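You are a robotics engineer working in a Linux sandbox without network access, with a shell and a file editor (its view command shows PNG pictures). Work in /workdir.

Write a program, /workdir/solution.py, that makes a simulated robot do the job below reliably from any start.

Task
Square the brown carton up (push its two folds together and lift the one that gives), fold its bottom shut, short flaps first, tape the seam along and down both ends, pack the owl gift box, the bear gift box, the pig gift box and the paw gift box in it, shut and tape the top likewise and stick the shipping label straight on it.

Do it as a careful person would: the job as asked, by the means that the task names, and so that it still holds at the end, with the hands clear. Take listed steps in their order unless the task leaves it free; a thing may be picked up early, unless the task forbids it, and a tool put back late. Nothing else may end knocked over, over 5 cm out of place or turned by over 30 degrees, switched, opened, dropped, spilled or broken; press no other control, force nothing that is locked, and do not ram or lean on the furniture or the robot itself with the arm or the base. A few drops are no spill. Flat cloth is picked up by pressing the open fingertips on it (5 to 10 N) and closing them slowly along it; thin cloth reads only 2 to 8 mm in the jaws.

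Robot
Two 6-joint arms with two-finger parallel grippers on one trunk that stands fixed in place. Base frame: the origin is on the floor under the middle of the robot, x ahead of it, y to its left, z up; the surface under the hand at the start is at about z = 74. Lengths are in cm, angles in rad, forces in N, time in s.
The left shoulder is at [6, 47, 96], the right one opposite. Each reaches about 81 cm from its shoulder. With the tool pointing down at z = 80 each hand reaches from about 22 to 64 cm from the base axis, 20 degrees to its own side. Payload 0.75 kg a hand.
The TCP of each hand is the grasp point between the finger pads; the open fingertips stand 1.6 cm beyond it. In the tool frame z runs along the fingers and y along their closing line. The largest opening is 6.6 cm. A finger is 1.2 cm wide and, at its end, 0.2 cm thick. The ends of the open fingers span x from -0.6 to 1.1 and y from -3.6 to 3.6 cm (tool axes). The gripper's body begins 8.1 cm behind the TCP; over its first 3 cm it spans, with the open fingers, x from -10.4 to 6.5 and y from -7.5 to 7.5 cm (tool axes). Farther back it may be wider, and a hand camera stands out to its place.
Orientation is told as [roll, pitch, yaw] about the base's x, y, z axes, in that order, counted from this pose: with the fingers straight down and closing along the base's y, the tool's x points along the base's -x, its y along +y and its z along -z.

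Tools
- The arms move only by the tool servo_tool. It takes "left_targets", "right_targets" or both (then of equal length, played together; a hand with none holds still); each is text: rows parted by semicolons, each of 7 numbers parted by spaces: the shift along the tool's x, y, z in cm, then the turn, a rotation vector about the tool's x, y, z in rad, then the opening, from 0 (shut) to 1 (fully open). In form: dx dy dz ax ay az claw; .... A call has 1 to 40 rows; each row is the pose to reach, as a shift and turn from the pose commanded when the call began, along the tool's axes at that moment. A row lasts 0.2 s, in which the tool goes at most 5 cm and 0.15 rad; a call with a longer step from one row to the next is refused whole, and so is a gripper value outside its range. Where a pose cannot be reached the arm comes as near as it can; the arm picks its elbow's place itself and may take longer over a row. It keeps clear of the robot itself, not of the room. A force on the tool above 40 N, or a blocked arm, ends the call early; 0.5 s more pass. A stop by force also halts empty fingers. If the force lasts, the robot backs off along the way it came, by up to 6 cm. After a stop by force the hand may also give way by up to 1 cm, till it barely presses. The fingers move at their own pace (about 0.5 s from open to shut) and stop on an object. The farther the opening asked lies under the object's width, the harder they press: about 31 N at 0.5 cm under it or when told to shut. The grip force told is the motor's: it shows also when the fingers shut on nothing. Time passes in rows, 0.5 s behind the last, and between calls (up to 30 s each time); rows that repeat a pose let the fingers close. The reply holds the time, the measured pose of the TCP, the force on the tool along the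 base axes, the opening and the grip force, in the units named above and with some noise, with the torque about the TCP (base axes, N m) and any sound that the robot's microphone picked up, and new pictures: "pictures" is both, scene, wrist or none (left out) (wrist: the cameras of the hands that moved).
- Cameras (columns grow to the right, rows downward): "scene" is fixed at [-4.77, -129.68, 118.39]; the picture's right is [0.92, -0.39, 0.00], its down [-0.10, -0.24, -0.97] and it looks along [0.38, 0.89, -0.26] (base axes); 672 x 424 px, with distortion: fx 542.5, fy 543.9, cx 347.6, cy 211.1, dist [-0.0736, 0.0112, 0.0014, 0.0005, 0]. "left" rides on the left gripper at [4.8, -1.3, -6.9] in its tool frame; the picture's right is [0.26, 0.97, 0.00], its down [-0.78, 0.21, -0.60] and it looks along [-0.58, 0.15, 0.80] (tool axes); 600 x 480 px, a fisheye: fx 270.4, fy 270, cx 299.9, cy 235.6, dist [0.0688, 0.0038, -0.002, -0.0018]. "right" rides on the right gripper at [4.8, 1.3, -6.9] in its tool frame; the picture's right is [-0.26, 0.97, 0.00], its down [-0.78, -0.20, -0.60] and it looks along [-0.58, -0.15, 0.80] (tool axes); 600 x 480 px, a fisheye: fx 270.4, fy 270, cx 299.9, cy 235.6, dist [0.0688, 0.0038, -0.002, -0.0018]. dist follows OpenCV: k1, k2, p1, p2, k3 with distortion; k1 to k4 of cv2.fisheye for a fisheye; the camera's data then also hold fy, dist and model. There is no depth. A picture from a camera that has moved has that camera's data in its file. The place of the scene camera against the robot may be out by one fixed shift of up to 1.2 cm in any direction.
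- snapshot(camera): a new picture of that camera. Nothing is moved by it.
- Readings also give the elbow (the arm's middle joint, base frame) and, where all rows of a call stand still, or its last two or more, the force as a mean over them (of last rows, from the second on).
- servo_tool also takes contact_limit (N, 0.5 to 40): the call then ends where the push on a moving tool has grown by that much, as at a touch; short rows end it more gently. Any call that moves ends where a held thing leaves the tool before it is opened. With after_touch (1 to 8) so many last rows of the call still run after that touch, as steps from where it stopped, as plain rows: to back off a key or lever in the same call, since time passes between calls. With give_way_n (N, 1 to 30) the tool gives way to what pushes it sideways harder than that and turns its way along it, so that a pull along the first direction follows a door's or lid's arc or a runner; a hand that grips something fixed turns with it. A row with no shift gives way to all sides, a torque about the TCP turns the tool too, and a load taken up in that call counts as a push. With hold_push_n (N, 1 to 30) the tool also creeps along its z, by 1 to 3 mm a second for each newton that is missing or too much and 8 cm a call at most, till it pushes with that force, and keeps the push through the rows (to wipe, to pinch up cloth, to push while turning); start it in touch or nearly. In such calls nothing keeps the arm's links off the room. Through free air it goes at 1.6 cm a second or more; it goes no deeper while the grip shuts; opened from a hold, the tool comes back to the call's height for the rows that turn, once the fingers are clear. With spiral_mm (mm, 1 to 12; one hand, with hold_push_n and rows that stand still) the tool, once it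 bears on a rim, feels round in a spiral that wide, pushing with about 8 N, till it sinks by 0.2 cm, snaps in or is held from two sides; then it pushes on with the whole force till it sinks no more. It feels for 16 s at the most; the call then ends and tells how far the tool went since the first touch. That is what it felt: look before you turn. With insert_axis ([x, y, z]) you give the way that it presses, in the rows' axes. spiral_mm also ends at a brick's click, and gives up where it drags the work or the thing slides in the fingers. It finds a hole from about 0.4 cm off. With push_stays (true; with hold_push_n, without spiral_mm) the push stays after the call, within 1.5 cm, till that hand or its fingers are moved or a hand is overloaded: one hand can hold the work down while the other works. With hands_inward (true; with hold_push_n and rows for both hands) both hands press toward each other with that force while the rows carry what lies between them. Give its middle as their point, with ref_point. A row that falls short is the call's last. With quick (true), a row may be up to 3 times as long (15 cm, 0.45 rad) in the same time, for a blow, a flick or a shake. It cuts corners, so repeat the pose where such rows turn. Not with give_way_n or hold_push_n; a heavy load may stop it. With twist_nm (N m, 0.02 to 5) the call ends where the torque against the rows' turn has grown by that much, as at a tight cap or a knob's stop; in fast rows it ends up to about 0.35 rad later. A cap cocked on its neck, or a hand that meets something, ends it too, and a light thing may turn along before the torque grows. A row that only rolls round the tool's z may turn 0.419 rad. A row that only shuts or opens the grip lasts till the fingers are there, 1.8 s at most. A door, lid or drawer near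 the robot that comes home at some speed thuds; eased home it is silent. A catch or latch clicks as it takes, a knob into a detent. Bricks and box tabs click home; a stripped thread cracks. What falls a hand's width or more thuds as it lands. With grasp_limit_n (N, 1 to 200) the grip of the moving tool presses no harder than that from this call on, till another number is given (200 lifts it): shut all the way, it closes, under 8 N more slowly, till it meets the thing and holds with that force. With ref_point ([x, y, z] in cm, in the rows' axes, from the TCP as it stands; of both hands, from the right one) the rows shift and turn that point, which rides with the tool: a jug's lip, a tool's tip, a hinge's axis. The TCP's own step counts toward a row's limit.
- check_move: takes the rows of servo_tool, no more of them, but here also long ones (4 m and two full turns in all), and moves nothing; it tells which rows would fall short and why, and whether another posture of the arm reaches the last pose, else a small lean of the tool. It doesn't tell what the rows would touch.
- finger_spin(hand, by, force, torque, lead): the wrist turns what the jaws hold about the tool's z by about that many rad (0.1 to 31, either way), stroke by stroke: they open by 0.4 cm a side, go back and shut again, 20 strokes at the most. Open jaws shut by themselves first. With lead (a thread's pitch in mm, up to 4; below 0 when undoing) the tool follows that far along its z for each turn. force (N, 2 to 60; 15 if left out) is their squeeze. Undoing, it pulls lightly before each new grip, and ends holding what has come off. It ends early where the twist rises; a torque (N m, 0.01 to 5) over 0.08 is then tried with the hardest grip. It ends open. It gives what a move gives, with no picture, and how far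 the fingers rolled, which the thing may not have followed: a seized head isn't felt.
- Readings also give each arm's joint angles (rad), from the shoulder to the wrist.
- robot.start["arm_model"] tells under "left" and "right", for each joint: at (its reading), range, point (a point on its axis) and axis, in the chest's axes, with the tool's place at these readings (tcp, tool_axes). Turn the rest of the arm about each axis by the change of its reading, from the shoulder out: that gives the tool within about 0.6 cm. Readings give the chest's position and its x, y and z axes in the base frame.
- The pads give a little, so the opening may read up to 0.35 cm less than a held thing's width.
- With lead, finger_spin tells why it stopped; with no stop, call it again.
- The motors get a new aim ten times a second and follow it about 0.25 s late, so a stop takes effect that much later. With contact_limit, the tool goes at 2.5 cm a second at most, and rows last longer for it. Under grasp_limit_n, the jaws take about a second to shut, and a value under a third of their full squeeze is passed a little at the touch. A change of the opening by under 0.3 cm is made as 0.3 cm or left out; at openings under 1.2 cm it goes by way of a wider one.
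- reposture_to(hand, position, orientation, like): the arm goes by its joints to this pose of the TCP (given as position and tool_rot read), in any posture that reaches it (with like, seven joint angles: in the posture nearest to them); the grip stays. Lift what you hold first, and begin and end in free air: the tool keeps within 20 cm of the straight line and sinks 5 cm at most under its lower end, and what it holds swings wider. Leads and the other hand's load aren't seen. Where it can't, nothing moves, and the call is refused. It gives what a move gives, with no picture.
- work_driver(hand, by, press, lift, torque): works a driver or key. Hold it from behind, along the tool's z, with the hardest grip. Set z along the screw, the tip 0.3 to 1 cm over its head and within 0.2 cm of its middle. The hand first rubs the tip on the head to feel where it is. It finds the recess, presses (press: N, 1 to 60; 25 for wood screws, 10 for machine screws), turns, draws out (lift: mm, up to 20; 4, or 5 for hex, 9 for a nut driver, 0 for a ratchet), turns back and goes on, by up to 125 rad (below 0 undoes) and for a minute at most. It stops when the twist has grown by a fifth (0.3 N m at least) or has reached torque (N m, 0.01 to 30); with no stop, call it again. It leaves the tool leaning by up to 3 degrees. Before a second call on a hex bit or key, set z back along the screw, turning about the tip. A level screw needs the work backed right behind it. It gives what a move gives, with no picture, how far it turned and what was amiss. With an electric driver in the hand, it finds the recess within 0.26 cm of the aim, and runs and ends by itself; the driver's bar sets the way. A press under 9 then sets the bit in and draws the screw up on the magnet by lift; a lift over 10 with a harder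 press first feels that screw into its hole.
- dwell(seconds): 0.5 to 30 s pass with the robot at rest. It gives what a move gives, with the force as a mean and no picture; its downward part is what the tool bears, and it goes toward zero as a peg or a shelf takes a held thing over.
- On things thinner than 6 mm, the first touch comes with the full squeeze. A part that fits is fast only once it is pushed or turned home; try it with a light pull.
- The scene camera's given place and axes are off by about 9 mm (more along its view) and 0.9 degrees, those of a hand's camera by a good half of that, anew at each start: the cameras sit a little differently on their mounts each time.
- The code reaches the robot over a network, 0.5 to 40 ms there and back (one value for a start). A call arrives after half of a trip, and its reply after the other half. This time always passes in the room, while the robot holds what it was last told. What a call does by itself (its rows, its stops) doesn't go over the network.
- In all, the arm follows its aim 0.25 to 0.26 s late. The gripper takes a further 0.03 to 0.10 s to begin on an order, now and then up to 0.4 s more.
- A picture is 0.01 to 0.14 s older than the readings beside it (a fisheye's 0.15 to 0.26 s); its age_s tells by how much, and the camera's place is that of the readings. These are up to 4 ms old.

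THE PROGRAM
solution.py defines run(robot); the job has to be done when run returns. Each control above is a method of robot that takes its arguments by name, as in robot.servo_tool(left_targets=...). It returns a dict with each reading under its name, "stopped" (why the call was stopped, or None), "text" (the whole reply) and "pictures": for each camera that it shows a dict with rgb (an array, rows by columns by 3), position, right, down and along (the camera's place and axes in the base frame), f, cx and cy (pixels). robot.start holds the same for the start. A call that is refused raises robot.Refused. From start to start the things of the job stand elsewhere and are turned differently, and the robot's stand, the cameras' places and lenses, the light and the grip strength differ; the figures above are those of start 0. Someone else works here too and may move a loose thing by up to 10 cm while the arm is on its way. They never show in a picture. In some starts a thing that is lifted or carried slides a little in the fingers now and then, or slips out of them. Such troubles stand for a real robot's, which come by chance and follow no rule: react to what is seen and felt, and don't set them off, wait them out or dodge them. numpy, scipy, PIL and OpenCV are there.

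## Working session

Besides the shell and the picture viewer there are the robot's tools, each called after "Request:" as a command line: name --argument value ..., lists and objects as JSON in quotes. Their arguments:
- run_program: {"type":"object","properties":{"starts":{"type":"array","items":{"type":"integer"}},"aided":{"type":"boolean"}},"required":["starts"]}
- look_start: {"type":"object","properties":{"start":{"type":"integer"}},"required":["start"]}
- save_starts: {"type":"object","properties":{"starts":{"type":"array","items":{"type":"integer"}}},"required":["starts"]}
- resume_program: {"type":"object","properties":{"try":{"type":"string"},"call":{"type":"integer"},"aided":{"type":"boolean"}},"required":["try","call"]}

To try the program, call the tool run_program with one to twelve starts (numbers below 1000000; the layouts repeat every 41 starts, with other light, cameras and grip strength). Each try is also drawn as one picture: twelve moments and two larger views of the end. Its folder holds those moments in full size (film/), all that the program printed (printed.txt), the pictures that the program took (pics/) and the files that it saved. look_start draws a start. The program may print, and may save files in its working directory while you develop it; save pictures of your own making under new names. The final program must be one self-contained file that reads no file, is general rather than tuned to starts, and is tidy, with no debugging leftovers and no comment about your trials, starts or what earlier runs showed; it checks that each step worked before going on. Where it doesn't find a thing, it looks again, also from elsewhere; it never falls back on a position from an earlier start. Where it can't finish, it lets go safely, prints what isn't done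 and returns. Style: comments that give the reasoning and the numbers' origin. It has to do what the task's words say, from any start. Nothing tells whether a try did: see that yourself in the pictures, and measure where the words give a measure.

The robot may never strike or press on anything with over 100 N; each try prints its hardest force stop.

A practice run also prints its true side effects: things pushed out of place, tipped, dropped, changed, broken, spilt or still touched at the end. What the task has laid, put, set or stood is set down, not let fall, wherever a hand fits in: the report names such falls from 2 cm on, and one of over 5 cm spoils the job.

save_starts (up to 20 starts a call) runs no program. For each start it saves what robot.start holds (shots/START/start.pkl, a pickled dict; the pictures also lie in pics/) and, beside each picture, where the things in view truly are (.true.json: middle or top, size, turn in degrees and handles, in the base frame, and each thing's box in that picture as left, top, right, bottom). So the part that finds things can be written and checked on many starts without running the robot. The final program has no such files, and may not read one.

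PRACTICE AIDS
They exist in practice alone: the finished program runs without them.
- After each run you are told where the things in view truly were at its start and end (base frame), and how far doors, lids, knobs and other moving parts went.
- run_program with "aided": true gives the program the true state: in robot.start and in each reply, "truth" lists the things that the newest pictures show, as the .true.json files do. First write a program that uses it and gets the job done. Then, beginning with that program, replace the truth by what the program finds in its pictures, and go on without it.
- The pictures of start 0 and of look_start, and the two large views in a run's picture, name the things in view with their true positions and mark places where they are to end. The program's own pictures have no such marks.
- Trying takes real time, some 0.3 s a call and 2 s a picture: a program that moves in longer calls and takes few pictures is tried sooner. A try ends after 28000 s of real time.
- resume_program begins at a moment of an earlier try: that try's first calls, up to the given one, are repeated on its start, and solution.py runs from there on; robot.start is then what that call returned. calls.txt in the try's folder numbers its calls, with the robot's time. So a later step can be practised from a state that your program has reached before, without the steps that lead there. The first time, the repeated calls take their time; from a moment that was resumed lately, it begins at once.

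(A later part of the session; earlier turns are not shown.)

View /workdir/tmp/a.png

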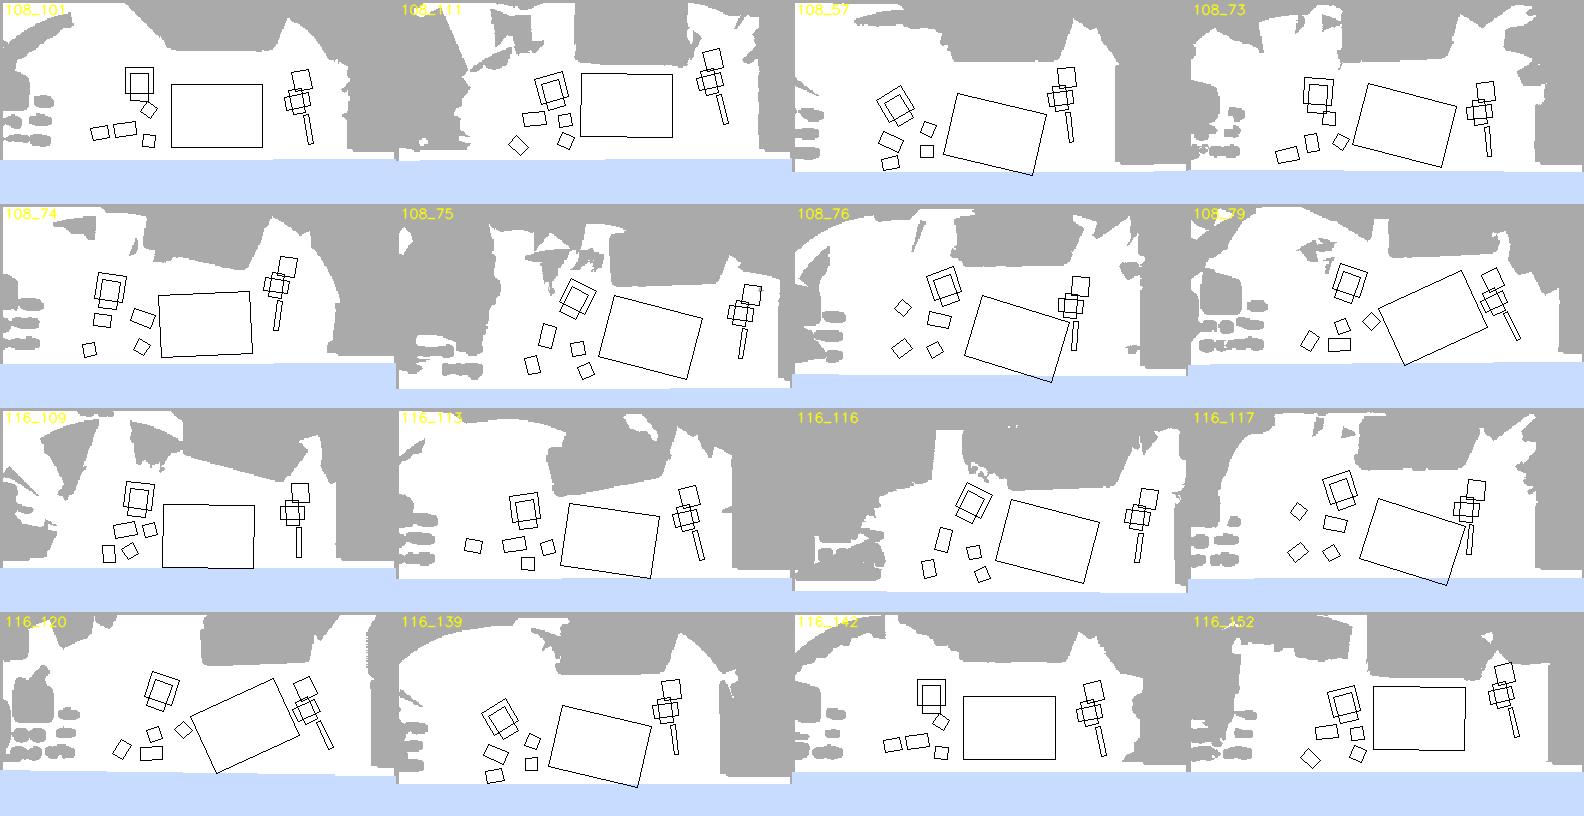

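```bash
cd /workdir && cat p/80_job.py | head -330
```

```text
# ==== The job =====================================================================================

GIFT_SQUEEZE = 10  # holds a gift box, and doesn't dent it
DRAG = -9 * Z  # more than the joints' friction can take away
PAT = -6 * Z  # sticks the label, and hardly bends the flap under it
HOLD_DOWN = -18 * Z  # flattens both long flaps, and keeps the carton from sliding under the gun
FLAP_LOOK = LEFT, 38, 60  # from this far and at this slope, both long flaps are wholly in view


# What a hand holds, how wide the fingers stand on it, and how it is put down safely.
Held = namedtuple('Held', 'name thing width put_down')


class Job:
    def __init__(self, robot):
        self.scene = Scene()
        self.things, self.rig = self.scene.things, Rig(robot, self.scene)
        self.eyes = Eyes(self.rig)
        self.folding = self.taping = self.packing = self.packer = self.needed = self.gun_home = None
        self.higher = 0.06  # the fingertips come to rest that much too low
        self.unsure = ()  # flaps that may stand anyhow if the step breaks off
        self.held, self.troubles = {}, (Trouble, robot.Refused)

    @property
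    def carton(self):
        return self.things['carton']

    @carton.setter
    def carton(self, carton):
        self.things['carton'] = carton

    def reach(self, name, plans, *claws, alone=True):
        """Takes the hands to the starts of their plans and looks again from there, since a thing
        may be moved while they are on their way. Returns the plans, put right by that look, or
        none if it was."""
        before, sides = self.things[name].pose, [plan.side for plan in plans]
        if least_room(plans) < -1.5:
            if alone:  # it may have been seen wrongly
                self.eyes.find(name, sides[0])
            raise Trouble(f'there is no room for the hands at the {name}')
        self.rig.rest(*(side for side in SIDES if alone and side not in sides))
        for plan, claw in sorted(zip(plans, claws), key=lambda pair: self.rig.rests(pair[0].side)):
            self.rig.travel(plan.side, plan.path[0], claw)
        if not self.eyes.glance(name, *sides, 'scene'):
            self.eyes.find(name, sides[0])
        elif near(before, self.things[name].pose, 1.5, 6):
            return [plan._replace(path=self.things[name].pose @ inv(before) @ plan.path) for plan in plans]
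        return []

    def approach(self, name, planner, *claws, alone=True):
        """Plans and reaches until the thing is found where it was planned for."""
        for _ in range(3):
            plans = planner(self.things[name])
            if plans := self.reach(name, [plans] if isinstance(plans, Plan) else plans, *claws, alone=alone):
                return plans
        raise Trouble(f'the {name} is not where it seemed to be')

    def carry(self, side, name, put_down):
        hand, thing = self.rig.hands[side], self.things.pop(name)
        hand.hold(thing, inv(thing.pose) @ hand.now)
        self.held[side] = Held(name, thing, hand.width, partial(put_down, side))

    def see_load(self, side, *cameras):
        name, thing, width, _ = self.held[side]
        grip = self.eyes.grip_on(side, name, thing, side, *cameras)
        expect(self.rig.hands[side].width > width / 2, f'the {name} has slipped out')
        return grip

    def release(self, side, claw, thing=None):
        hand, held = self.rig.hands[side], self.held.pop(side)
        self.things[held.name] = thing or held.thing.but(pose=hand.now @ inv(hand.load.grip))
        hand.load = Load()
        self.rig.grip(side, claw)

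    def lower(self, side):
        """Sets the load down on the table under the hand."""
        hand = self.rig.hands[side]
        bulk = moved(hand.now, hand.load.bulk)
        self.rig.move({side: [at(z=TABLE - (bulk[:, 2] - 0.6 * bulk[:, 3]).min()) @ hand.now]}, 5)
        self.release(side, 0.6)
        self.rig.back_off(side)

    # ---- Making room

    def lay_out(self):
        """Chooses where each step is done as if the gift boxes weren't there."""
        self.eyes.survey()
        clear = self.scene.without(*GIFT_SIZES)
        self.taping, plans = choose_taping_spot(clear)
        self.folding, folding = choose_folding_spot(clear, self.taping)
        squaring, opening = choose_squaring_spot(clear, self.carton, self.folding)
        for self.packer in SIDES:  # the left hand is nearer to the boxes, the right one to the carton
            self.packing, packing = choose_packing_spot(clear, self.taping, self.packer)
            if least_room(packing[:len(GIFT_SIZES)]) > 0.3:
                break
        cartons = (self.taping, self.folding, self.packing.but(pose=self.packing.pose @ at(2)), self.packing,
                   Flat(squaring.pose @ at(0, 7)))
        bulk = np.vstack([plan.swept.reshape(-1, 5) for plan in plans + folding + opening + packing]
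                         + [moved(carton.pose, carton.bulk) for carton in cartons])
        self.needed = bulk[bulk[:, 2] - bulk[:, 3] < TABLE + 7]

    def in_the_way(self, name):
        gift = self.things[name]
        later = self.scene.without(carton=self.packing)
        return (gap_between(moved(gift.pose, gift.bulk), self.needed) < 2
                or plan_take_gift(later, name, self.packer).cost > 1.5)

    def make_room(self):
        """A box that the packing hand can't take is first passed to it by the other one."""
        ways = list(itertools.product(SLOTS, SIDES))
        while ways := [way for way in ways if self.in_the_way(way[0])]:
            name, side = min(ways, key=lambda way: (
                plan_take_gift(self.scene, *way).cost + 3 * (way[1] != self.packer)))
            self.take_gift(name, side)
            self.park_gift(side)
            ways = [way for way in ways if way not in ((name, side), (name, OTHER[self.packer]))]

    def take_gift(self, name, side, carton=None):
        rig, hand = self.rig, self.rig.hands[side]
        plan, = self.approach(name, lambda _: plan_take_gift(self.scene, name, side, carton), 1.0)
        before = self.things[name].pose
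        rig.glide({side: plan.path[1:2]})
        expect(self.eyes.glance(name, side) and near(before, self.things[name].pose, 1.5, 10),
               f'the {name} box is not under the hand')
        goal = self.things[name].pose @ inv(before) @ plan.path[2]
        rig.move({side: [goal @ at(z=-4), goal]}, 4, contact_limit=12)
        expect(hand.miss[2] < self.things[name].half[2] - 0.5, f'a finger met the {name} box')
        expect(4.3 < rig.grip(side, 0, GIFT_SQUEEZE) < 5.9, f'the {name} box is not in the fingers')
        self.carry(side, name, self.park_gift)
        rig.move({side: plan_lift(self.scene, hand).path})

    def park_gift(self, side):
        rig, gift = self.rig, self.held[side].thing
        scene = self.scene.without(later=self.packing) if side == self.packer else self.scene
        plan = plan_park_gift(scene, gift, side, rig.hands[side].load.grip, self.needed, self.packer)
        spot = plan.path[-1] @ inv(rig.hands[side].load.grip)
        rig.travel(side, plan.path[0])
        grip = self.see_load(side)
        rig.move({side: at(z=vec(2, -0.2)) @ spot @ grip}, 5)
        self.release(side, 1.0, gift.but(pose=spot))
        rig.glide({side: [spot @ grip @ at(z=-8)]})

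    # ---- Squaring up

    def drag(self, chooser):
        """The carton doesn't follow exactly, so its goal is chosen anew after each stroke."""
        rig, claw = self.rig, float(isinstance(self.carton, Carton))

        def stroke(side, path, *_):
            sunk = rig.press(side, path[1], DRAG) @ inv(path[1])
            way = place(path[-2]) - place(path[1])
            pull = DRAG + 0.4 * norm(DRAG) * way / max(norm(way), 4)  # against the table's friction
            return side, [*(Push(sunk @ pose, pull) for pose in path[1:-1]), Push(sunk @ path[-2], DRAG), *path[-2:]]

        for _ in range(6):
            strokes = plan_drag(self.scene, self.carton, chooser()[0])
            if not strokes:
                return
            if plans := self.reach('carton', strokes[0], claw, claw):
                rig.move(dict(itertools.starmap(stroke, plans)), 5)
                self.carton = self.carton.but(pose=plans[0].path[-1] @ inv(plans[0].path[0]) @ self.carton.pose)
                self.eyes.find('carton', RIGHT, 30, 80)

    def touch_table(self, side, pose):
        """How much higher than thought the fingertips meet the table, starting from this pose."""
        self.rig.glide({side: [at(z=1.5) @ pose]}, 5)
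        expect(self.rig.move({side: [at(z=-2.5) @ pose]}, 2, contact_limit=5), 'the table is not felt')
        return self.rig.hands[side].now[2, 3] - pose[2, 3]

    def raise_walls(self):
        """The left fingertips stand on the table as a stop. The right ones push the other fold
        toward them and lift it, then lead it round, pressing toward its crease to stay on it.

        The push opens the carton only if it meets the fold within about 0.15 cm of its middle. The
        way in which a try fails tells whether the next must be higher or lower. A fold that has
        risen already can't be met so exactly, and is caught between half open fingers.
        """
        rig, fork = self.rig, isinstance(self.carton, Carton)
        left, right = self.approach('carton', lambda carton: plan_square(self.scene, *flattened(carton)),
                                    0, 0.45 * fork)
        flat, risen = flattened(self.carton)
        turn = flat.pose[:3, :3]
        stop = at(z=self.touch_table(LEFT, left.path[1])) @ left.path[2]
        raised_by = at(*turn @ (0, 2, 0.5)) if fork else at(z=self.touch_table(RIGHT, right.path[1]) + self.higher)
        beside, fold = raised_by @ right.path[2:4]
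        for _ in range(2):  # each time trims the hand to the height
            rig.glide({RIGHT: [at(z=1) @ beside, beside, blend(beside, fold, 0.4)]}, 4)
        rig.move({LEFT: [stop, Push(stop, -8 * Z)], RIGHT: [fold]}, 3)

        def spoke(angle):
            return turn @ (0, cos(angle), -sin(angle))

        def pushes(angle, less=0):
            squeeze = np.interp(angle, (10, 30, 80, 110, OVERBEND), (hardest_squeeze(flat), 9, 7, 7, 3)) - less
            diagonal = WIDTH * spoke(angle) + LENGTH * spoke(0)
            force = squeeze * diagonal / norm(diagonal) + np.interp(angle, (10, 80), (0, 8)) * spoke(angle)
            return (Push(stop, -0.5 * squeeze * spoke(0) - 8 * Z),
                    Push(at(*2 * WIDTH * (spoke(risen) - spoke(angle))) @ fold, force))

        def squeeze_along(angles, less=0, stay=0):
            """Tells how far apart the folds are then."""
            angles = np.maximum(angles, risen)
            rig.move(dict(zip(SIDES, zip(*(pushes(angle, less) for angle in angles)))), 3, stay)
            if rig.right.miss @ spoke(angles[-1]) > 1.8:
                self.higher -= 0.15
                raise Trouble('the fingertips slipped over the fold')
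            return apart(rig.left.now, rig.right.now)[0]

        # At 30 degrees the folds are 1.3 cm nearer to each other, unless the carton only tilts.
        shut = squeeze_along((risen, 5), stay=8) - 0.6
        if squeeze_along((14, 22, 30)) > shut and not fork:
            self.higher += 0.15
            squeeze_along((22, 14, 7, risen), 3)
            raise Trouble('the carton does not open')
        squeeze_along(range(40, 81, 10))
        self.carton = raised(Flat(flat.pose @ at(0, 1)), 90)
        rig.move({LEFT: [stop, *left.path[3:]]})
        rig.move({RIGHT: [pushes(angle)[1] for angle in np.linspace(90, OVERBEND, 5)]}, 4)
        rig.wait(15)
        rig.move({RIGHT: [Push(pose, force * share) for share, (_, (pose, force)) in
                          zip((0.6, 0.4, 0.3, 0.2, 0), map(pushes, (125, 115, 105, 95, 85)))]}, 3)
        rig.glide({RIGHT: [at(*turn @ (0, -4, 4)) @ rig.right.aim]})

    def see_walls(self):
        """How far the short walls have risen."""
        flat, _ = flattened(self.carton)
        shapes = [flat, *(raised(flat, angle) for angle in (20, 40, 60, 80))]
        flat, risen = flattened(self.eyes.find('carton', RIGHT, 30, 60, shapes))
        if risen < 10:
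            self.carton = flat
        return risen

    def square_up(self):
        for enough in (83, 83, 78, 78):  # folding the flaps draws the last few degrees straight
            if self.see_walls() > enough:
                return
            if isinstance(self.carton, Flat):
                self.drag(lambda: choose_squaring_spot(self.scene, self.carton, self.folding))
            self.raise_walls()
        raise Trouble('the carton does not stay square')

    def stand_up(self):
        rig, goal = self.rig, self.carton.put_at(self.packing if self.carton.floored else self.folding)
        if self.carton.upright:
            return
        plan, = self.approach('carton', lambda tube: plan_stand(self.scene, tube, goal), 0.9)
        rig.move({RIGHT: plan.path[1:2]}, 5)
        self.pinch(RIGHT)
        rig.move({RIGHT: plan.path[2:-1]})
        self.release(RIGHT, 0.6, goal)
        rig.glide({RIGHT: plan.path[-1:]})

    def pinch(self, side):
        if not 0.1 < self.rig.grip(side, 0) < 0.7:
            self.rig.grip(side, 0.6)
            raise Trouble('the flap is not in the fingers')
        self.carry(side, 'carton', self.lower)

    # ---- Folding

    def slide(self, side, goal, leaving=None):
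        """`leaving` is the way out for the other hand, if that is still at the carton."""
        rig, beside = self.rig, self.rig.hands[OTHER[side]].bulk() if leaving else NOTHING
        plan, = self.approach('carton', lambda carton: plan_slide(self.scene, carton, goal, side, beside),
                              0.6, alone=not leaving)
        rig.move({side: plan.path[1:2]}, 6)
        self.pinch(side)
        if leaving:
            rig.glide(leaving)
        rig.move({side: plan.path[2:-1]}, 6)
        self.release(side, 0.6)
        rig.glide({side: plan.path[-1:]})

    def lead_to(self, goal, within=1.5):
        for _ in range(4):
            carton = self.eyes.find('carton', LEFT)
            goal = carton.put_at(goal)
            if near(carton.pose, goal.pose, within, 3.3 * within):
                return
            self.slide(RIGHT, goal)
        raise Trouble('the carton does not get to its place')

    def bend(self, pair, angle, seconds, rest):
        """Holds a pair of flaps at an angle until their creases have set, to come to `rest`. A flap
        takes about 4 N."""
        plans = self.approach('carton', lambda carton: plan_bend(self.scene, carton, pair, angle), 0, 0)
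        ways = {}
        for plan in plans:
            steps = np.diff(place(plan.path), axis=0)
            pushes = np.clip(1.35 * np.arange(-1, len(steps) - 1), 0, 4) / np.maximum(norm(steps), 0.1)
            ways[plan.side] = list(map(Push, plan.path[1:], steps * pushes[:, None]))
        self.unsure = pair
        self.rig.move(ways, 5)
        expect(all(norm(hand.miss) < 2 for hand in self.rig.hands.values()), 'a flap is jammed')
        self.rig.wait(seconds)
        self.rig.glide({plan.side: plan.path[::-1] for plan in plans})
        self.carton = self.carton.with_flaps(pair, rest)
        self.eyes.find('carton', *FLAP_LOOK)
        self.unsure = ()
        return self.carton.flaps[list(pair)].mean()

    def splay(self, pair, rest):
        if self.carton.flaps[list(pair)].max() > rest / 2:
            self.bend(pair, SPLAY[rest], 10, rest)

    def fold_short(self):
        """The long flaps jam on short ones that stand more than about 6 degrees open, so these are
        overbent, for which the long ones must make way. Without a floor the carton would shear under
        the first, level part of that push, which is therefore done while they still keep it square."""
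        self.lead_to(self.folding)
        if not self.carton.floored and self.carton.flaps[list(SHORT)].min() < 30:
            self.bend(SHORT, 90, 5, 50)
        self.splay(LONG, EASED)
        for more in (0, 6, 12):
            if self.bend(SHORT, SHORT_FOLD + more, 25, 90) > 85:
                return
        raise Trouble('the short flaps spring open')

    def fold_long(self):
        self.lead_to(self.taping)
        expect(self.bend(LONG, LONG_FOLD, 20, 53) > 42, 'the long flaps spring open')

    # ---- Taping

    def right_gun(self):
        """A gun that has slipped out may lie anyhow."""
        rig = self.rig
        for _ in range(6):
```

```bash
cd /workdir && cat p/80_job.py | tail -n +331
```

```text
            gun = self.eyes.find('gun', RIGHT, 32, 70, self.things['gun'].fallen())
            if gun.upright and plan_take_gun(self.scene, gun).room > 0:
                return
            plan, = self.approach('gun', lambda gun: plan_right_gun(self.scene, gun, self.gun_home), 0.9)
            rig.move({RIGHT: plan.path[1:2]}, 6)
            if rig.grip(RIGHT, 0) > 1.4:
                rig.move({RIGHT: plan.path[2:-1]}, 6)
            rig.grip(RIGHT, 1.0)
            self.things['gun'] = Gun(rig.right.now @ inv(plan.path[1]) @ self.things['gun'].pose).fallen()[0]
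            rig.glide({RIGHT: [rig.right.aim @ inv(plan.path[-2]) @ plan.path[-1]]})

    def take_gun(self):
        rig = self.rig
        if self.gun_home:
            self.right_gun()
        expect(self.eyes.find('gun', RIGHT, 24, 80).upright, 'the gun does not lie on its proper side')
        plan, = self.approach('gun', partial(plan_take_gun, self.scene), 0.8)
        rig.move({RIGHT: plan.path[1:]}, 6)
        expect(1.4 < rig.grip(RIGHT, 0) < 2.6, 'the handle is not in the fingers')
        self.gun_home = self.gun_home or self.things['gun']
        self.carry(RIGHT, 'gun', partial(self.put_gun_back, inv(self.things['gun'].pose) @ rig.right.now))
        rig.move({RIGHT: [at(z=8) @ rig.right.aim]})

    def put_gun_back(self, first_grip, side):
        rig, hand = self.rig, self.rig.hands[side]
        rig.travel(side, plan_put_gun(self.gun_home, first_grip, hand.load.grip)[1][0])
        spot, path = plan_put_gun(self.gun_home, first_grip, self.see_load(side, 'scene'))
        rig.travel(side, path[0])
        rig.move({side: path[1:]}, 6)
        self.release(side, 0.8, Gun(spot))
        self.gun_home = None
        rig.glide({side: [at(z=13) @ hand.aim]})

    def return_gun(self):
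        if self.gun_home and RIGHT not in self.held:
            self.take_gun()
        if self.gun_home:
            self.held[RIGHT].put_down()

    def tape(self):
        rig = self.rig
        if self.carton.flaps[list(LONG)].min() < 30:
            self.fold_long()
        self.take_gun()
        holds = plan_hold(self.scene, self.carton)
        rig.travel(LEFT, holds[0].path[0], 1.0)
        expect(self.eyes.glance('carton', LEFT, 'scene'), 'the carton is not seen')
        holds = plan_hold(self.scene, self.carton)
        rig.move({LEFT: holds[0].path[:1]})
        rig.press(LEFT, holds[0].path[1], HOLD_DOWN, 1.2)
        self.carton, self.unsure = self.carton.with_flaps(range(4), 90), LONG
        self.eyes.glance('carton', LEFT, 'scene')
        frame = self.carton.pose
        rig.travel(RIGHT, frame @ gun_at(*TAPE_START[0, :3]) @ self.see_load(RIGHT, 'scene'))
        grip = self.see_load(RIGHT, 'scene')

        def roll(keys, speed=3):
            """The left hand pushes back, so that the carton doesn't slide."""
            along = np.outer(keys[:, 3], frame[:3, 0])
            rig.move({LEFT: [Push(rig.left.aim, HOLD_DOWN - 0.6 * force) for force in along],
                      RIGHT: list(map(Push, frame @ gun_at(*keys.T[:3]) @ grip, along + keys[:, 4:] * Z))}, speed)

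        roll(TAPE_START, 4)
        roll(TAPE_UP[:2], 1)  # slowly, until the tape has taken hold
        roll(TAPE_UP[2:])
        rig.move({LEFT: [rig.left.aim, at(z=5) @ rig.left.aim]})
        rig.left.claw = 0
        rig.move({LEFT: holds[1].path[:1]})
        rig.press(LEFT, holds[1].path[1], HOLD_DOWN)
        roll(TAPE_ON)
        rig.heard = ''
        for key in TAPE_CUT:
            if 'snap' not in rig.heard:
                roll(key[None], 4)
        roll(TAPE_OFF, 8)
        rig.glide({LEFT: [rig.left.aim, holds[1].path[0]]})
        rig.rest(LEFT)
        self.unsure = ()
        self.attempt('put the gun back', self.return_gun)
        stuck = (self.eyes.sees_tape(RIGHT, -1) + self.eyes.sees_tape(LEFT, 1)) / 2
        self.unsure = () if stuck > 0.6 else LONG
        expect(stuck == 1, 'the tape has not stuck all along')

    # ---- Turning over and packing

    def turn_over(self):
        """A long flap that the carton stands on locks the short ones if it leans in by only 2
        degrees. So the left hand sways the carton on them while the right finger creeps in."""
        rig = self.rig
        if self.carton.floored:  # it slipped out on the way
            return self.stand_up()
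        left, right = self.approach('carton', lambda carton: [
            plan_steady(self.scene, carton), plan_turn_over(self.scene, carton, self.packing)], 0, 0.45)
        along, across = self.carton.pose[:3, :2].T
        pinned = rig.press(LEFT, left.path[1], -12 * Z)
        rig.glide({RIGHT: right.path[1:2]})
        rig.move({LEFT: [Push(at(*y * across) @ pinned, -12 * Z) for y in (0, *(-0.6, 0.6) * 6, 0)],
                  RIGHT: [*blend(*right.path[1:3], np.linspace(0.15, 0.7, 13)), Push(right.path[2], 5 * along)]}, 1.3)
        self.pinch(RIGHT)
        rig.move({RIGHT: right.path[2:3], LEFT: [pinned, left.path[0]]})
        rig.rest(LEFT)
        rig.move({RIGHT: right.path[3:-2]})
        self.release(RIGHT, 0.45, self.packing.with_flaps(SHORT + LONG, 0))
        # The inner finger is wedged between two flaps by now, and would take the carton along.
        self.slide(LEFT, self.packing, leaving={RIGHT: right.path[-2:]})

    def open_top(self):
        self.lead_to(self.packing)
        for pair in (LONG, SHORT):
            self.splay(pair, SPLAYED[pair[0]])

    def pack(self, name):
        rig, side, hand = self.rig, self.packer, self.rig.hands[self.packer]
        self.lead_to(self.packing, 3)
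        self.take_gift(name, side, self.carton)
        for _ in range(2):
            rig.travel(side, plan_pack(self.scene, self.carton, name, side, hand.load.grip).path[0])
            self.see_load(side)
            # The box hides much of the carton, so this look only tells whether that was moved.
            before = self.carton
            if self.eyes.glance('carton', side, 'scene') and near(before.pose, self.carton.pose, 1.2, 5):
                self.carton = before
        plan = plan_pack(self.scene, self.carton, name, side, hand.load.grip)
        expect(plan.room > -0.5, f'the hand does not get into the carton with the {name} box')
        rig.move({side: [*plan.path[:-1], at(z=-0.2) @ plan.path[-1]]}, 5)
        goal = self.carton.pose @ at(*slot(name)) @ rz(plan.choice.turn)
        self.release(side, min((hand.width + 1) / JAW, 1), self.held[side].thing.but(pose=goal))
        rig.glide({side: plan.path[-2::-1]}, 6)
        if not self.eyes.glance(name, side):
            self.eyes.find(name, side, 24, 85)
        expect(apart(self.things[name].pose, goal)[0] < 1.5, f'the {name} box is not in its place')
        del self.things[name]

    # ---- The label

    def take_label(self):
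        """It is too thin to be felt in the fingers, so a look at the feeder has to tell."""
        rig = self.rig
        self.eyes.find('feeder', LEFT, 20)
        self.drag(lambda: choose_labelling_spot(self.scene, self.carton))
        plan, = self.approach('feeder', partial(plan_take_label, self.scene), 0.5)
        rig.glide({LEFT: plan.path[1:2]}, 6)
        rig.move({LEFT: plan.path[2:3]}, 3)
        rig.grip(LEFT, 0)
        rig.move({LEFT: plan.path[3:]}, 4)
        expect(not self.eyes.sees_paint('feeder', LEFT), 'the label has stayed on the feeder')
        rig.left.hold(Label, label_grip(plan.choice))

    def lay_label(self):
        """The right fingertips pin the label down, since its glue clings to the left ones."""
        rig, eyes = self.rig, self.eyes
        plan = plan_lay_label(self.scene, self.carton, rig.left.load.grip)
        rig.travel(LEFT, plan.path[0])
        eyes.aim(RIGHT, Label(rig.left.now @ inv(rig.left.load.grip)).middle, 24, 70)
        grip = eyes.grip_on(LEFT, 'label', Label(None), RIGHT)
        eyes.glance('carton', RIGHT, 'scene')
        plan = plan_lay_label(self.scene, self.carton, grip)
        label = Label(label_spot(self.carton, plan.choice))
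        rig.travel(LEFT, plan.path[0])
        rig.move({LEFT: plan.path[1:2]}, 3)
        pin = plan_pat(self.scene, label, [(0, 0)], plan.swept[1])
        rig.travel(RIGHT, pin.path[0], 0)
        rig.press(RIGHT, pin.path[1], PAT)
        self.things['label'], rig.left.load = label, Load()
        rig.grip(LEFT, 0.2)
        rig.glide({LEFT: plan.path[2:]}, 4)
        rig.glide({RIGHT: [rig.right.aim, pin.path[0]]})

    def pat_label(self):
        rig, spots = self.rig, lattice((-4.2, 0, 4.2), (-2.4, 2.4))
        plan, = self.approach('label', lambda label: plan_pat(self.scene, label, spots), 0)
        sunk = rig.press(RIGHT, plan.path[1], PAT) @ inv(plan.path[1])
        pats = [key for spot in sunk @ plan.path[1:]
                for key in (at(z=1.5) @ spot, spot, Push(spot, PAT), spot, at(z=1.5) @ spot)]
        rig.glide({RIGHT: [*pats[3:], at(z=6) @ pats[-1]]}, 5)
        self.eyes.find('label', RIGHT, 24, 80)
        self.eyes.glance('carton', RIGHT, 'scene')
        lies = inv(self.carton.pose) @ self.things['label'].pose
        corners = np.abs(apply(lies, Label.outline[:, 0]))[:, :2]
        expect(abs(wrap(yaw(lies), 180)) < 8 and (corners < (LENGTH + BOARD, WIDTH + BOARD)).all(),
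               'the label does not lie straight on the top')

    # ---- All of it

    def steps(self):
        def closing(end):
            return [(f'fold the short {end} flaps', self.fold_short),
                    (f'fold the long {end} flaps', self.fold_long), (f'tape the {end}', self.tape)]

        return [('find the things and lay the work out', self.lay_out),
                ('make room', self.make_room), ('square the carton up', self.square_up),
                ('stand it up', self.stand_up), *closing('bottom'), ('turn it over', self.turn_over),
                ('open its top', self.open_top),
                *((f'pack the {name} gift box', partial(self.pack, name)) for name in SLOTS),
                *closing('top'), ('take the label', self.take_label),
                ('lay the label on', self.lay_label), ('press the label down', self.pat_label),
                ('put the gun back', self.return_gun)]

    def let_go(self):
        """Takes the hands out of a step that went wrong, puts down what they hold, and looks at
        what the step may have left in disorder."""
        rig, fallen = self.rig, {}
        rig.wait(1.5)
        for side in (RIGHT, LEFT):
            held, hand = self.held.get(side), rig.hands[side]
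            if held and hand.width < held.width / 2:
                shapes = held.thing.but(pose=hand.now @ inv(hand.load.grip)).fallen()
                fallen[held.name] = side, 34, 75, shapes[1:]
                self.release(side, 1.0, shapes[0])
            if side not in self.held or held.name != 'carton':
                with suppress(*self.troubles):
                    rig.back_off(side)
        for held in list(self.held.values()):
            held.put_down()
        for name, search in fallen.items():
            self.eyes.find(name, *search)
        if self.unsure:
            self.eyes.find('carton', *FLAP_LOOK, [self.carton.with_flaps(self.unsure, angles)
                                                  for angles in lattice(*[(-20, 20, 55)] * 2)])
        self.unsure = ()

    def attempt(self, title, step):
        for _ in range(6):
            try:
                step()
                return True
            except self.troubles as trouble:
                print(f'Could not {title}: {trouble}')
            with suppress(*self.troubles):
                self.let_go()
            if self.held:
                break
        return False


def run(robot):
    job = Job(robot)
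    steps = job.steps()
    while steps and job.attempt(*steps[0]):
        del steps[0]
    if not job.held:
        job.attempt('take the hands away', partial(job.rig.rest, *SIDES))
    print('Not done: ' + '; '.join(title for title, _ in steps) if steps else 'Done.')
```

```bash
cd /workdir && grep -n "50" p/70_plans.py | head -20; grep -n "def choose_folding_spot" -A32 p/70_plans.py; awk 'length > 120 {print FILENAME": "FNR}' p/*.py; cat runs/116_start120/printed.txt
```

```text
25:    o = options(draw=range(1500))
71:    spots = lattice(range(22, 64, 2), range(-50, 44, 2), [TABLE + gift.half[2]])
224:        stages = np.linspace(min(flap, other, 50), angle, 4)
226:        stages = (min(flap, 50), 90, 90, angle) if flap > other else (flap, flap, 90, angle)
374:    o = options(azimuth=(150, 160, 170, 180), lean=(28, 35, 42, 48))
379:    return both, scene.best(LEFT, paths, 0, blocks, o, ((o.azimuth - 110) / 25) ** 2 + o.x / 5 - o.lean / 50 + 1)
473:    return scene.best(RIGHT, at(*points.T) @ pointing(o.azimuth, o.lean, o.roll), 0, blocks, o, o.lean / 50,
552:        yield from plan_bend(scene, carton.with_flaps(SHORT, 50), LONG, SPLAY[EASED])
544:def choose_folding_spot(scene, taping):
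545-    """For the short flaps the left hand points straight down, so the taping spot may be too far."""
546-    def plans(carton):
547-        for end in (carton.with_flaps(LONG, EASED), upright_at(carton, SPLAYED)):
548-            yield from plan_bend(scene, end, SHORT, SHORT_FOLD)
549-            if carton is not taping:
550-                yield plan_slide(scene, end.with_flaps(SHORT, 90), end.put_at(taping))
551-        yield from plan_bend(scene, carton, SHORT, 90)
552-        yield from plan_bend(scene, carton.with_flaps(SHORT, 50), LONG, SPLAY[EASED])
553-
554-    nearby = spots_near(scene, taping, range(-8, 5, 2), range(0, 15, 2), (0, -15, -30), 3)
555-    return cheapest([(0, taping), *nearby], plans)
556-
557-
558-def packing_plans(scene, carton, side):
559-    for name in ('paw', 'pig', 'owl', 'bear'):
560-        yield plan_pack(scene, carton, name, side, pointing(0, PACKING_LEAN) @ PAD)
561-
562-
563-def choose_packing_spot(scene, taping, side=LEFT):
564-    """Near enough to the left arm, and where the right one can set the carton down and fetch it."""
565-    def plans(carton):
566-        yield from packing_plans(scene, carton, side)
567-        yield plan_turn_over(scene, taping.with_flaps(range(4), 90), carton)
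568-        yield plan_slide(scene, carton.with_flaps(range(4), 0), carton, LEFT)
569-        yield plan_slide(scene, carton, upright_at(taping, SPLAYED))
570-        for pair in (LONG, SHORT):
571-            yield from plan_bend(scene, carton.with_flaps(pair, 0), pair, SPLAY[SPLAYED[pair[0]]])
572-
573-    return cheapest(carton_spots(scene, upright_at(taping, SPLAYED), range(28, 47, 2), range(-18, 13, 2),
574-                                 (85, 95, 105, 115, 125, 135), 5.5), plans)
575-
576-
Could not square the carton up: stopped in row 14 (right hand): the arm was blocked; the commanded pose is now the measured one
Could not square the carton up: stopped in row 14 (right hand): the arm was blocked; the commanded pose is now the measured one
Could not square the carton up: stopped in row 13 (right hand): the arm was blocked; the commanded pose is now the measured one
Could not pack the bear gift box: the bear box is not under the hand
Could not pack the bear gift box: the bear box is not under the hand
Could not pack the bear gift box: the bear box is not under the hand
Could not pack the bear gift box: the bear box is not under the hand
Could not pack the bear gift box: the bear is not where it seemed to be
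Could not pack the bear gift box: the bear box is not under the hand
Not done: pack the bear gift box; fold the short top flaps; fold the long top flaps; tape the top; take the label; lay the label on; press the label down; put the gun back
```

```bash
cd /workdir && cat p/40_rig.py
```

```text
# ==== Driving the arms ============================================================================
# The joints are springs with friction. Each is sent further than it is meant to go: by what its
# friction holds back, by what it sags, and by what a wanted push or a load bends it. The figures
# come from comparing commands with readings, in free air and pressing on the table.

FRICTION = vec(0.2, 0.63, 0.4, 0.3, 0.3, 0.3)
SAG = vec(0, 0.23, 0.11, 0, 0, 0)
STIFFNESS = vec(6000, 24000, 22000, 7800, 3700, 1040)  # N cm for each radian
JAW = 6.6
REST = {side: at(30, -38 * MIRROR[side], 106) @ pointing(20 * MIRROR[side], 0) for side in SIDES}

# A waypoint with the force that the hand is to exert there.
Push = namedtuple('Push', 'pose force')
# What a hand carries, in the hand's frame; `contact` is the point with which it pushes.
Load = namedtuple('Load', 'bulk grip weight balance contact', defaults=[NOTHING, None, 0.0, 0 * Z, 0 * Z])


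class Hand:
    """One hand: where it is meant to be (`aim`), was sent (`sent`) and is (`now`)."""

    def __init__(self, side, reply):
        self.side, self.load, self.faults = side, Load(), np.zeros(9)
        self.read(reply)
        self.claw = min(self.width / JAW, 1.0)
        self.halt()

    def read(self, reply):
        roll, pitch, turn = np.degrees(reply[self.side + '_tool_rot'])
        self.reading = at(*reply[self.side + '_position']) @ rz(turn) @ ry(pitch) @ rx(roll) @ DOWN @ TIP
        self.now = truly(self.side, self.reading, self.faults)
        self.width = reply[self.side + '_width']

    def correct(self, faults):
        self.faults = self.faults + faults
        now = truly(self.side, self.reading, self.faults)
        self.aim, self.now = now @ inv(self.now) @ self.aim, now

    def halt(self):
        self.aim, self.sent = self.now, self.reading
        self.force, self.drag = 0 * Z, SAG / FRICTION

    @property
    def miss(self):
        return place((self.now - self.aim) @ at(*self.load.contact))

    def hold(self, thing, grip):
        self.load = Load(moved(inv(grip), thing.bulk), grip, thing.WEIGHT,
                         *apply(inv(grip), [thing.BALANCE, thing.CONTACT]))

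    def trim(self, share):
        """Rows count from the robot's last command, which is never told. A hand that rests off
        its aim in free air shows that this lies elsewhere than thought."""
        self.sent = self.sent @ blend(at(), inv(self.aim) @ self.now, share)

    def bulk(self):
        return arm_bulk(self.side, posture(self.side, self.now)[0], self.claw, self.load.bulk)

    def commands(self, poses, forces):
        """What to send so that the hand passes through these poses with these forces."""
        joints = posture(self.side, at(*-self.faults[6:]) @ [self.aim, *poses])[0]
        drags = []
        for step in wrap(np.diff(joints, axis=0)):
            self.drag = np.clip(self.drag + step / 0.23, -1, 1)
            drags.append(self.drag)
        joints = joints[1:]
        points = [self.load.contact, self.load.balance]
        nudged = tip_at(self.side, joints[:, None] + np.degrees(1e-4) * np.eye(6))
        levers = (apply(nudged, points) - apply(tip_at(self.side, joints), points)[:, None]) / 1e-4
        torques = np.einsum('njk,nk->nj', levers[:, :, 0], forces)
        torques += levers[:, :, 1, 2] * self.load.weight
        joints = joints - self.faults[:6] + FRICTION * drags - SAG + np.degrees(torques / STIFFNESS)
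        return tip_at(self.side, np.clip(joints, JOINT_LOW, JOINT_HIGH))


class Rig:
    def __init__(self, robot, scene):
        self.robot, self.scene = robot, scene
        self.hands = {side: Hand(side, robot.start) for side in SIDES}
        self.left, self.right = self.hands.values()
        self.heard = ''
        self.random = np.random.default_rng(0)

    def take(self, reply):
        for hand in self.hands.values():
            hand.read(reply)
        self.heard += str(reply.get('heard', ''))
        return reply

    def wait(self, seconds):
        calls = int(np.ceil(seconds / 30))
        for _ in range(calls):
            self.take(self.robot.dwell(seconds=max(seconds / calls, 0.5)))

    def send(self, commands, **limits):
        """Plays poses row by row. Tells whether a touch that was asked for ended them early."""
        for first in range(0, len(next(iter(commands.values()))), 40):
            rows = {}
            for side, poses in commands.items():
                hand, poses = self.hands[side], poses[first:first + 40]
                steps = to_steps(TIP @ inv(hand.sent) @ poses @ inv(TIP))
                rows[side + '_targets'] = '; '.join(
                    ' '.join('%.4f' % v for v in (*s[:3], *np.radians(s[3:]), hand.claw))
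                    for s in steps)
                hand.sent = poses[-1]
            reply = self.take(self.robot.servo_tool(**rows, **limits))
            why = reply['stopped'] or next((key for key in reply if 'out of reach' in key), None)
            if why:
                touched = 'contact_limit' in limits and 'as much as was asked' in why
                for side in SIDES:
                    if side in commands or side + ' hand' in why:
                        self.hands[side].halt()
                expect(touched, why)
                return True
        return False

    def move(self, ways, speed=8.0, stay=0, **limits):
        """Takes the hands straight from waypoint to waypoint, in step with each other.

        `ways` gives each hand its poses or pushes. A row lasts 0.2 s; in it a hand turns at most
        6.5 degrees and its push changes by at most 1.5 N, which bends the arm by up to 1.3 cm.
        """
        keys = {side: [Push(self.hands[side].aim, self.hands[side].force)]
                + [key if isinstance(key, Push) else Push(key, 0 * Z) for key in way]
                for side, way in ways.items()}
        poses, forces = ({side: [] for side in ways} for _ in range(2))
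        for k in range(1, max(map(len, keys.values()))):
            legs = {side: (way[min(k, len(way)) - 1], way[min(k, len(way) - 1)])
                    for side, way in keys.items()}
            rows = max(max(*np.divide(apart(a.pose, b.pose), (0.2 * speed, min(0.7 * speed, 6.5))),
                           norm(b.force - a.force) / 1.5, 1) for a, b in legs.values())
            shares = np.linspace(0, 1, int(np.ceil(rows)) + 1)[1:]
            for side, (a, b) in legs.items():
                poses[side] += list(blend(a.pose, b.pose, shares))
                forces[side] += list(a.force + np.outer(shares, b.force - a.force))
        commands = {}
        for side in ways:
            hand = self.hands[side]
            commands[side] = hand.commands(poses[side] + poses[side][-1:] * stay,
                                           np.array(forces[side] + forces[side][-1:] * stay))
            hand.aim, hand.force = keys[side][-1]
        # A trim, or friction that changes sides, may make a step too long for one row.
        legs = {side: list(zip([self.hands[side].sent, *way], way)) for side, way in commands.items()}
        rows = np.max([[np.divide(apart(*leg), (4.5, 8)) for leg in way] for way in legs.values()], (0, 2))
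        return self.send({side: np.concatenate([blend(*leg, np.linspace(0, 1, int(n) + 2)[1:])
                                                for leg, n in zip(way, rows)])
                          for side, way in legs.items()}, **limits)

    def glide(self, ways, speed=8.0):
        """A move that ends in free air, where the hands can be trimmed."""
        self.move(ways, speed)
        for side in ways:
            hand = self.hands[side]
            if not near(hand.aim, hand.now, 1.5, 6):
                hand.trim(1)
                self.move({side: [hand.aim]})
            hand.trim(0.6)

    def grip(self, side, claw, force=200):
        """Opens or shuts the fingers and tells the width at which they stand."""
        hand = self.hands[side]
        hand.claw = claw
        self.move({side: [Push(hand.aim, hand.force)]}, stay=3 if force == 200 else 7,
                  grasp_limit_n=force)
        return hand.width

    def press(self, side, pose, force, within=2.0):
        """Presses on a surface that is thought to lie at `pose`, and tells where it does lie.

        The arm is a spring, so the force is right only once the aim is where the hand is held.
        """
        hand, along, found = self.hands[side], force / norm(force), pose
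        self.move({side: [Push(pose, hand.force if hand.force.any() else 0.3 * force), Push(pose, force)]}, 5)
        for _ in range(3):
            sunk = hand.miss @ along
            found = at(*sunk * along) @ found
            expect(apart(found, pose)[0] < within, f'the {side} hand met no surface where expected')
            self.move({side: [Push(found, force)]})
            if abs(hand.miss @ along) < 0.2:
                break
        return found

    def travel(self, side, goal, claw=None):
        """Takes a hand to a pose in free air, round whatever is in the way."""
        hand = self.hands[side]
        if claw is None or hand.load.grip is not None:
            claw = hand.claw
        route = self.route(hand, goal, max(claw, hand.claw))
        hand.claw, poses = claw, []
        for first, last in zip(route, route[1:]):
            probe = tip_at(side, np.linspace(first, last, 21))
            rows = max(20 * np.max(np.transpose(apart(probe[:-1], probe[1:])) / (3.4, 6.3)),
                       np.abs(last - first).max() / 10)
            poses += list(tip_at(side, np.linspace(first, last, int(rows) + 2)[1:]))
        self.glide({side: poses}, 18)

    def route(self, hand, goal, claw):
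        """Postures between which the joints can run evenly with 3 cm to spare, or near the two
        ends with as much as there is. Ways round are drawn at random, mostly with the arm raised."""
        side, load = hand.side, hand.load.bulk
        ends, span = posture(side, np.array([hand.aim, goal]))
        expect(joint_room(ends[1], span[1]) > -0.3, f'a pose is out of the {side} arm\'s reach')
        least_joint_room = min(*joint_room(ends, span), 3) - 0.5
        blocks, beside = self.scene.blocks(), self.hands[OTHER[side]].bulk()
        end_bulk = arm_bulk(side, ends, claw, load)

        def gaps(bulk):
            return np.concatenate([self.scene.gaps(bulk, blocks, bare=-1), gap_to_itself(bulk, load)[..., None] + 2,
                                   gap_between(bulk, beside)[..., None] - 1], -1)

        def spare_at(joints):
            bulk, needed = arm_bulk(side, joints, claw, load), 3.0
            for end in end_bulk:
                gone = norm(bulk[..., :3] - end[:, :3]).max(-1, keepdims=True)
                needed = np.minimum(needed, gaps(end) + 0.15 * gone - 0.7)
            outward = apply(rz(-MIRROR[side] * joints[..., 0]) @ at(*-SHOULDER[side]) @ links(side, joints)[2], [0 * Z])
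            return np.minimum(gaps(bulk) - needed, outward[..., 0] - 6).min(-1)

        def spare(routes, samples):
            return spare_at(np.linspace(routes[:, :-1], routes[:, 1:], samples)).min((0, 2))

        def low_route():
            """The even way, with each pose raised or lowered to be low, free and near the one before."""
            heights = np.arange(-40, 25, 2)
            joints, span = posture(side, at(z=heights) @ tip_at(side, np.linspace(*ends, 36))[1:-1, None])
            lack = np.maximum(least_joint_room - joint_room(joints, span), -spare_at(joints))
            routes, sums = ends[None, :1], 0
            for stage, costs in zip([*joints, ends[1:]], [*heights + 60 * np.maximum(lack + 1, 0) ** 2, 0]):
                totals = sums + norm(stage[:, None] - routes[:, -1]) ** 2 / 6
                routes, sums = np.hstack([routes[totals.argmin(1)], stage[:, None]]), totals.min(1) + costs
            return routes[0]

        # A load is carried low, so that it doesn't fall far if it slips.
        if hand.load.weight and spare((route := low_route())[None], 4)[0] > -1.2:
            return route
        if spare(ends[None], 60)[0] >= 0:
            return ends
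        nearest, most = None, -np.inf
        for spread in np.linspace(0.5, 2, 10):
            shares = np.sort(np.clip(self.random.uniform(-0.4, 1.4, (30, 2, 6)), 0, 1), 1)
            vias = ends[0] + shares * (ends[1] - ends[0])
            vias += spread * self.random.normal((0, -14, -6, 0, 0, 0), (6, 12, 14, 8, 12, 8), vias.shape)
            routes = np.insert(np.clip(vias, JOINT_LOW + 6, JOINT_HIGH - 6), [0, 2], ends, axis=1)
            lengths = norm(np.diff(routes, axis=1) * (2, 2, 1.5, 1, 1, 0.7)).sum(1)
            rough = spare(routes, 8)
            for i in np.argsort(lengths - 1000 * np.minimum(rough, 0))[:3]:
                fine = spare(routes[[i]], 40)[0]
                if fine >= 0:
                    return routes[i]
                if fine > most:
                    nearest, most = routes[i], fine
        expect(most > -1.5, f'the {side} hand finds no free way')
        return nearest

    def back_off(self, side):
        """Out of whatever a hand was doing: back along its fingers, and up."""
        hand = self.hands[side]
        if hand.now[2, 3] < TABLE + 28:
            back = hand.now @ at(z=-5)
            self.move({side: [hand.now, back, at(z=8) @ back]}, 5)

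    def rests(self, side):
        return near(self.hands[side].aim, REST[side], 3, 10)

    def rest(self, *sides):
        for side in sides:
            if not self.rests(side):
                self.travel(side, REST[side], 1.0)
```

```bash
cd /workdir && head -c 600 runs/116_start120/calls.txt; grep -n -i "block" runs/116_start120/calls.txt | cut -c1-260; ls runs/116_start120/ runs/116_start120/film; cat tmp/v3.py; cat runs/108_start79/printed.txt; cat runs/120_start79/printed.txt | head -20
```

```text
1 0.1 s snapshot
2 0.1 s snapshot
3 0.2 s snapshot
4 1.6 s servo_tool
5 4.4 s servo_tool
6 5.4 s dwell
7 5.5 s snapshot
8 7.1 s servo_tool
9 8.1 s dwell
10 8.2 s snapshot
11 10.1 s servo_tool
12 12.7 s servo_tool
13 13.8 s dwell
14 13.8 s snapshot
15 15.4 s servo_tool
16 16.4 s dwell
17 16.4 s snapshot
18 19.1 s servo_tool
19 20.1 s dwell
20 20.1 s snapshot
21 33.9 s servo_tool
22 34.9 s dwell
23 35.0 s snapshot
24 38.0 s servo_tool
25 39.1 s dwell
26 39.1 s snapshot
27 43.6 s servo_tool
28 44.7 s dwell
29 44.7 s snapshot
30 50.7 s servo_tool
31 51.7 s dwell
32 51.8 s snapshot
33 55.2 s servo_runs/116_start120/:
calls.txt
film
film.png
pics
printed.txt
solution.py

runs/116_start120/film:
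00_0s.png
01_262s.png
02_623s.png
03_949s.png
04_1079s.png
05_1166s.png
06_1236s.png
07_1268s.png
08_1295s.png
09_1331s.png
10_1354s.png
11_1382s.png
import sys
exec(open('/workdir/d2.py').read())
fs = []
for a in sys.argv[3:]:
    r, s, ns = a.split(':')
    fs += [glob.glob(f'{rdir((int(r), int(s)))}/pics/{int(n):03d}_*.png')[0] for n in ns.split(',')]
sheet(fs, int(sys.argv[1]), int(sys.argv[2]))
Could not make room: the pig box is not under the hand
Could not fold the long top flaps: the long flaps spring open
Done.
Done.
```

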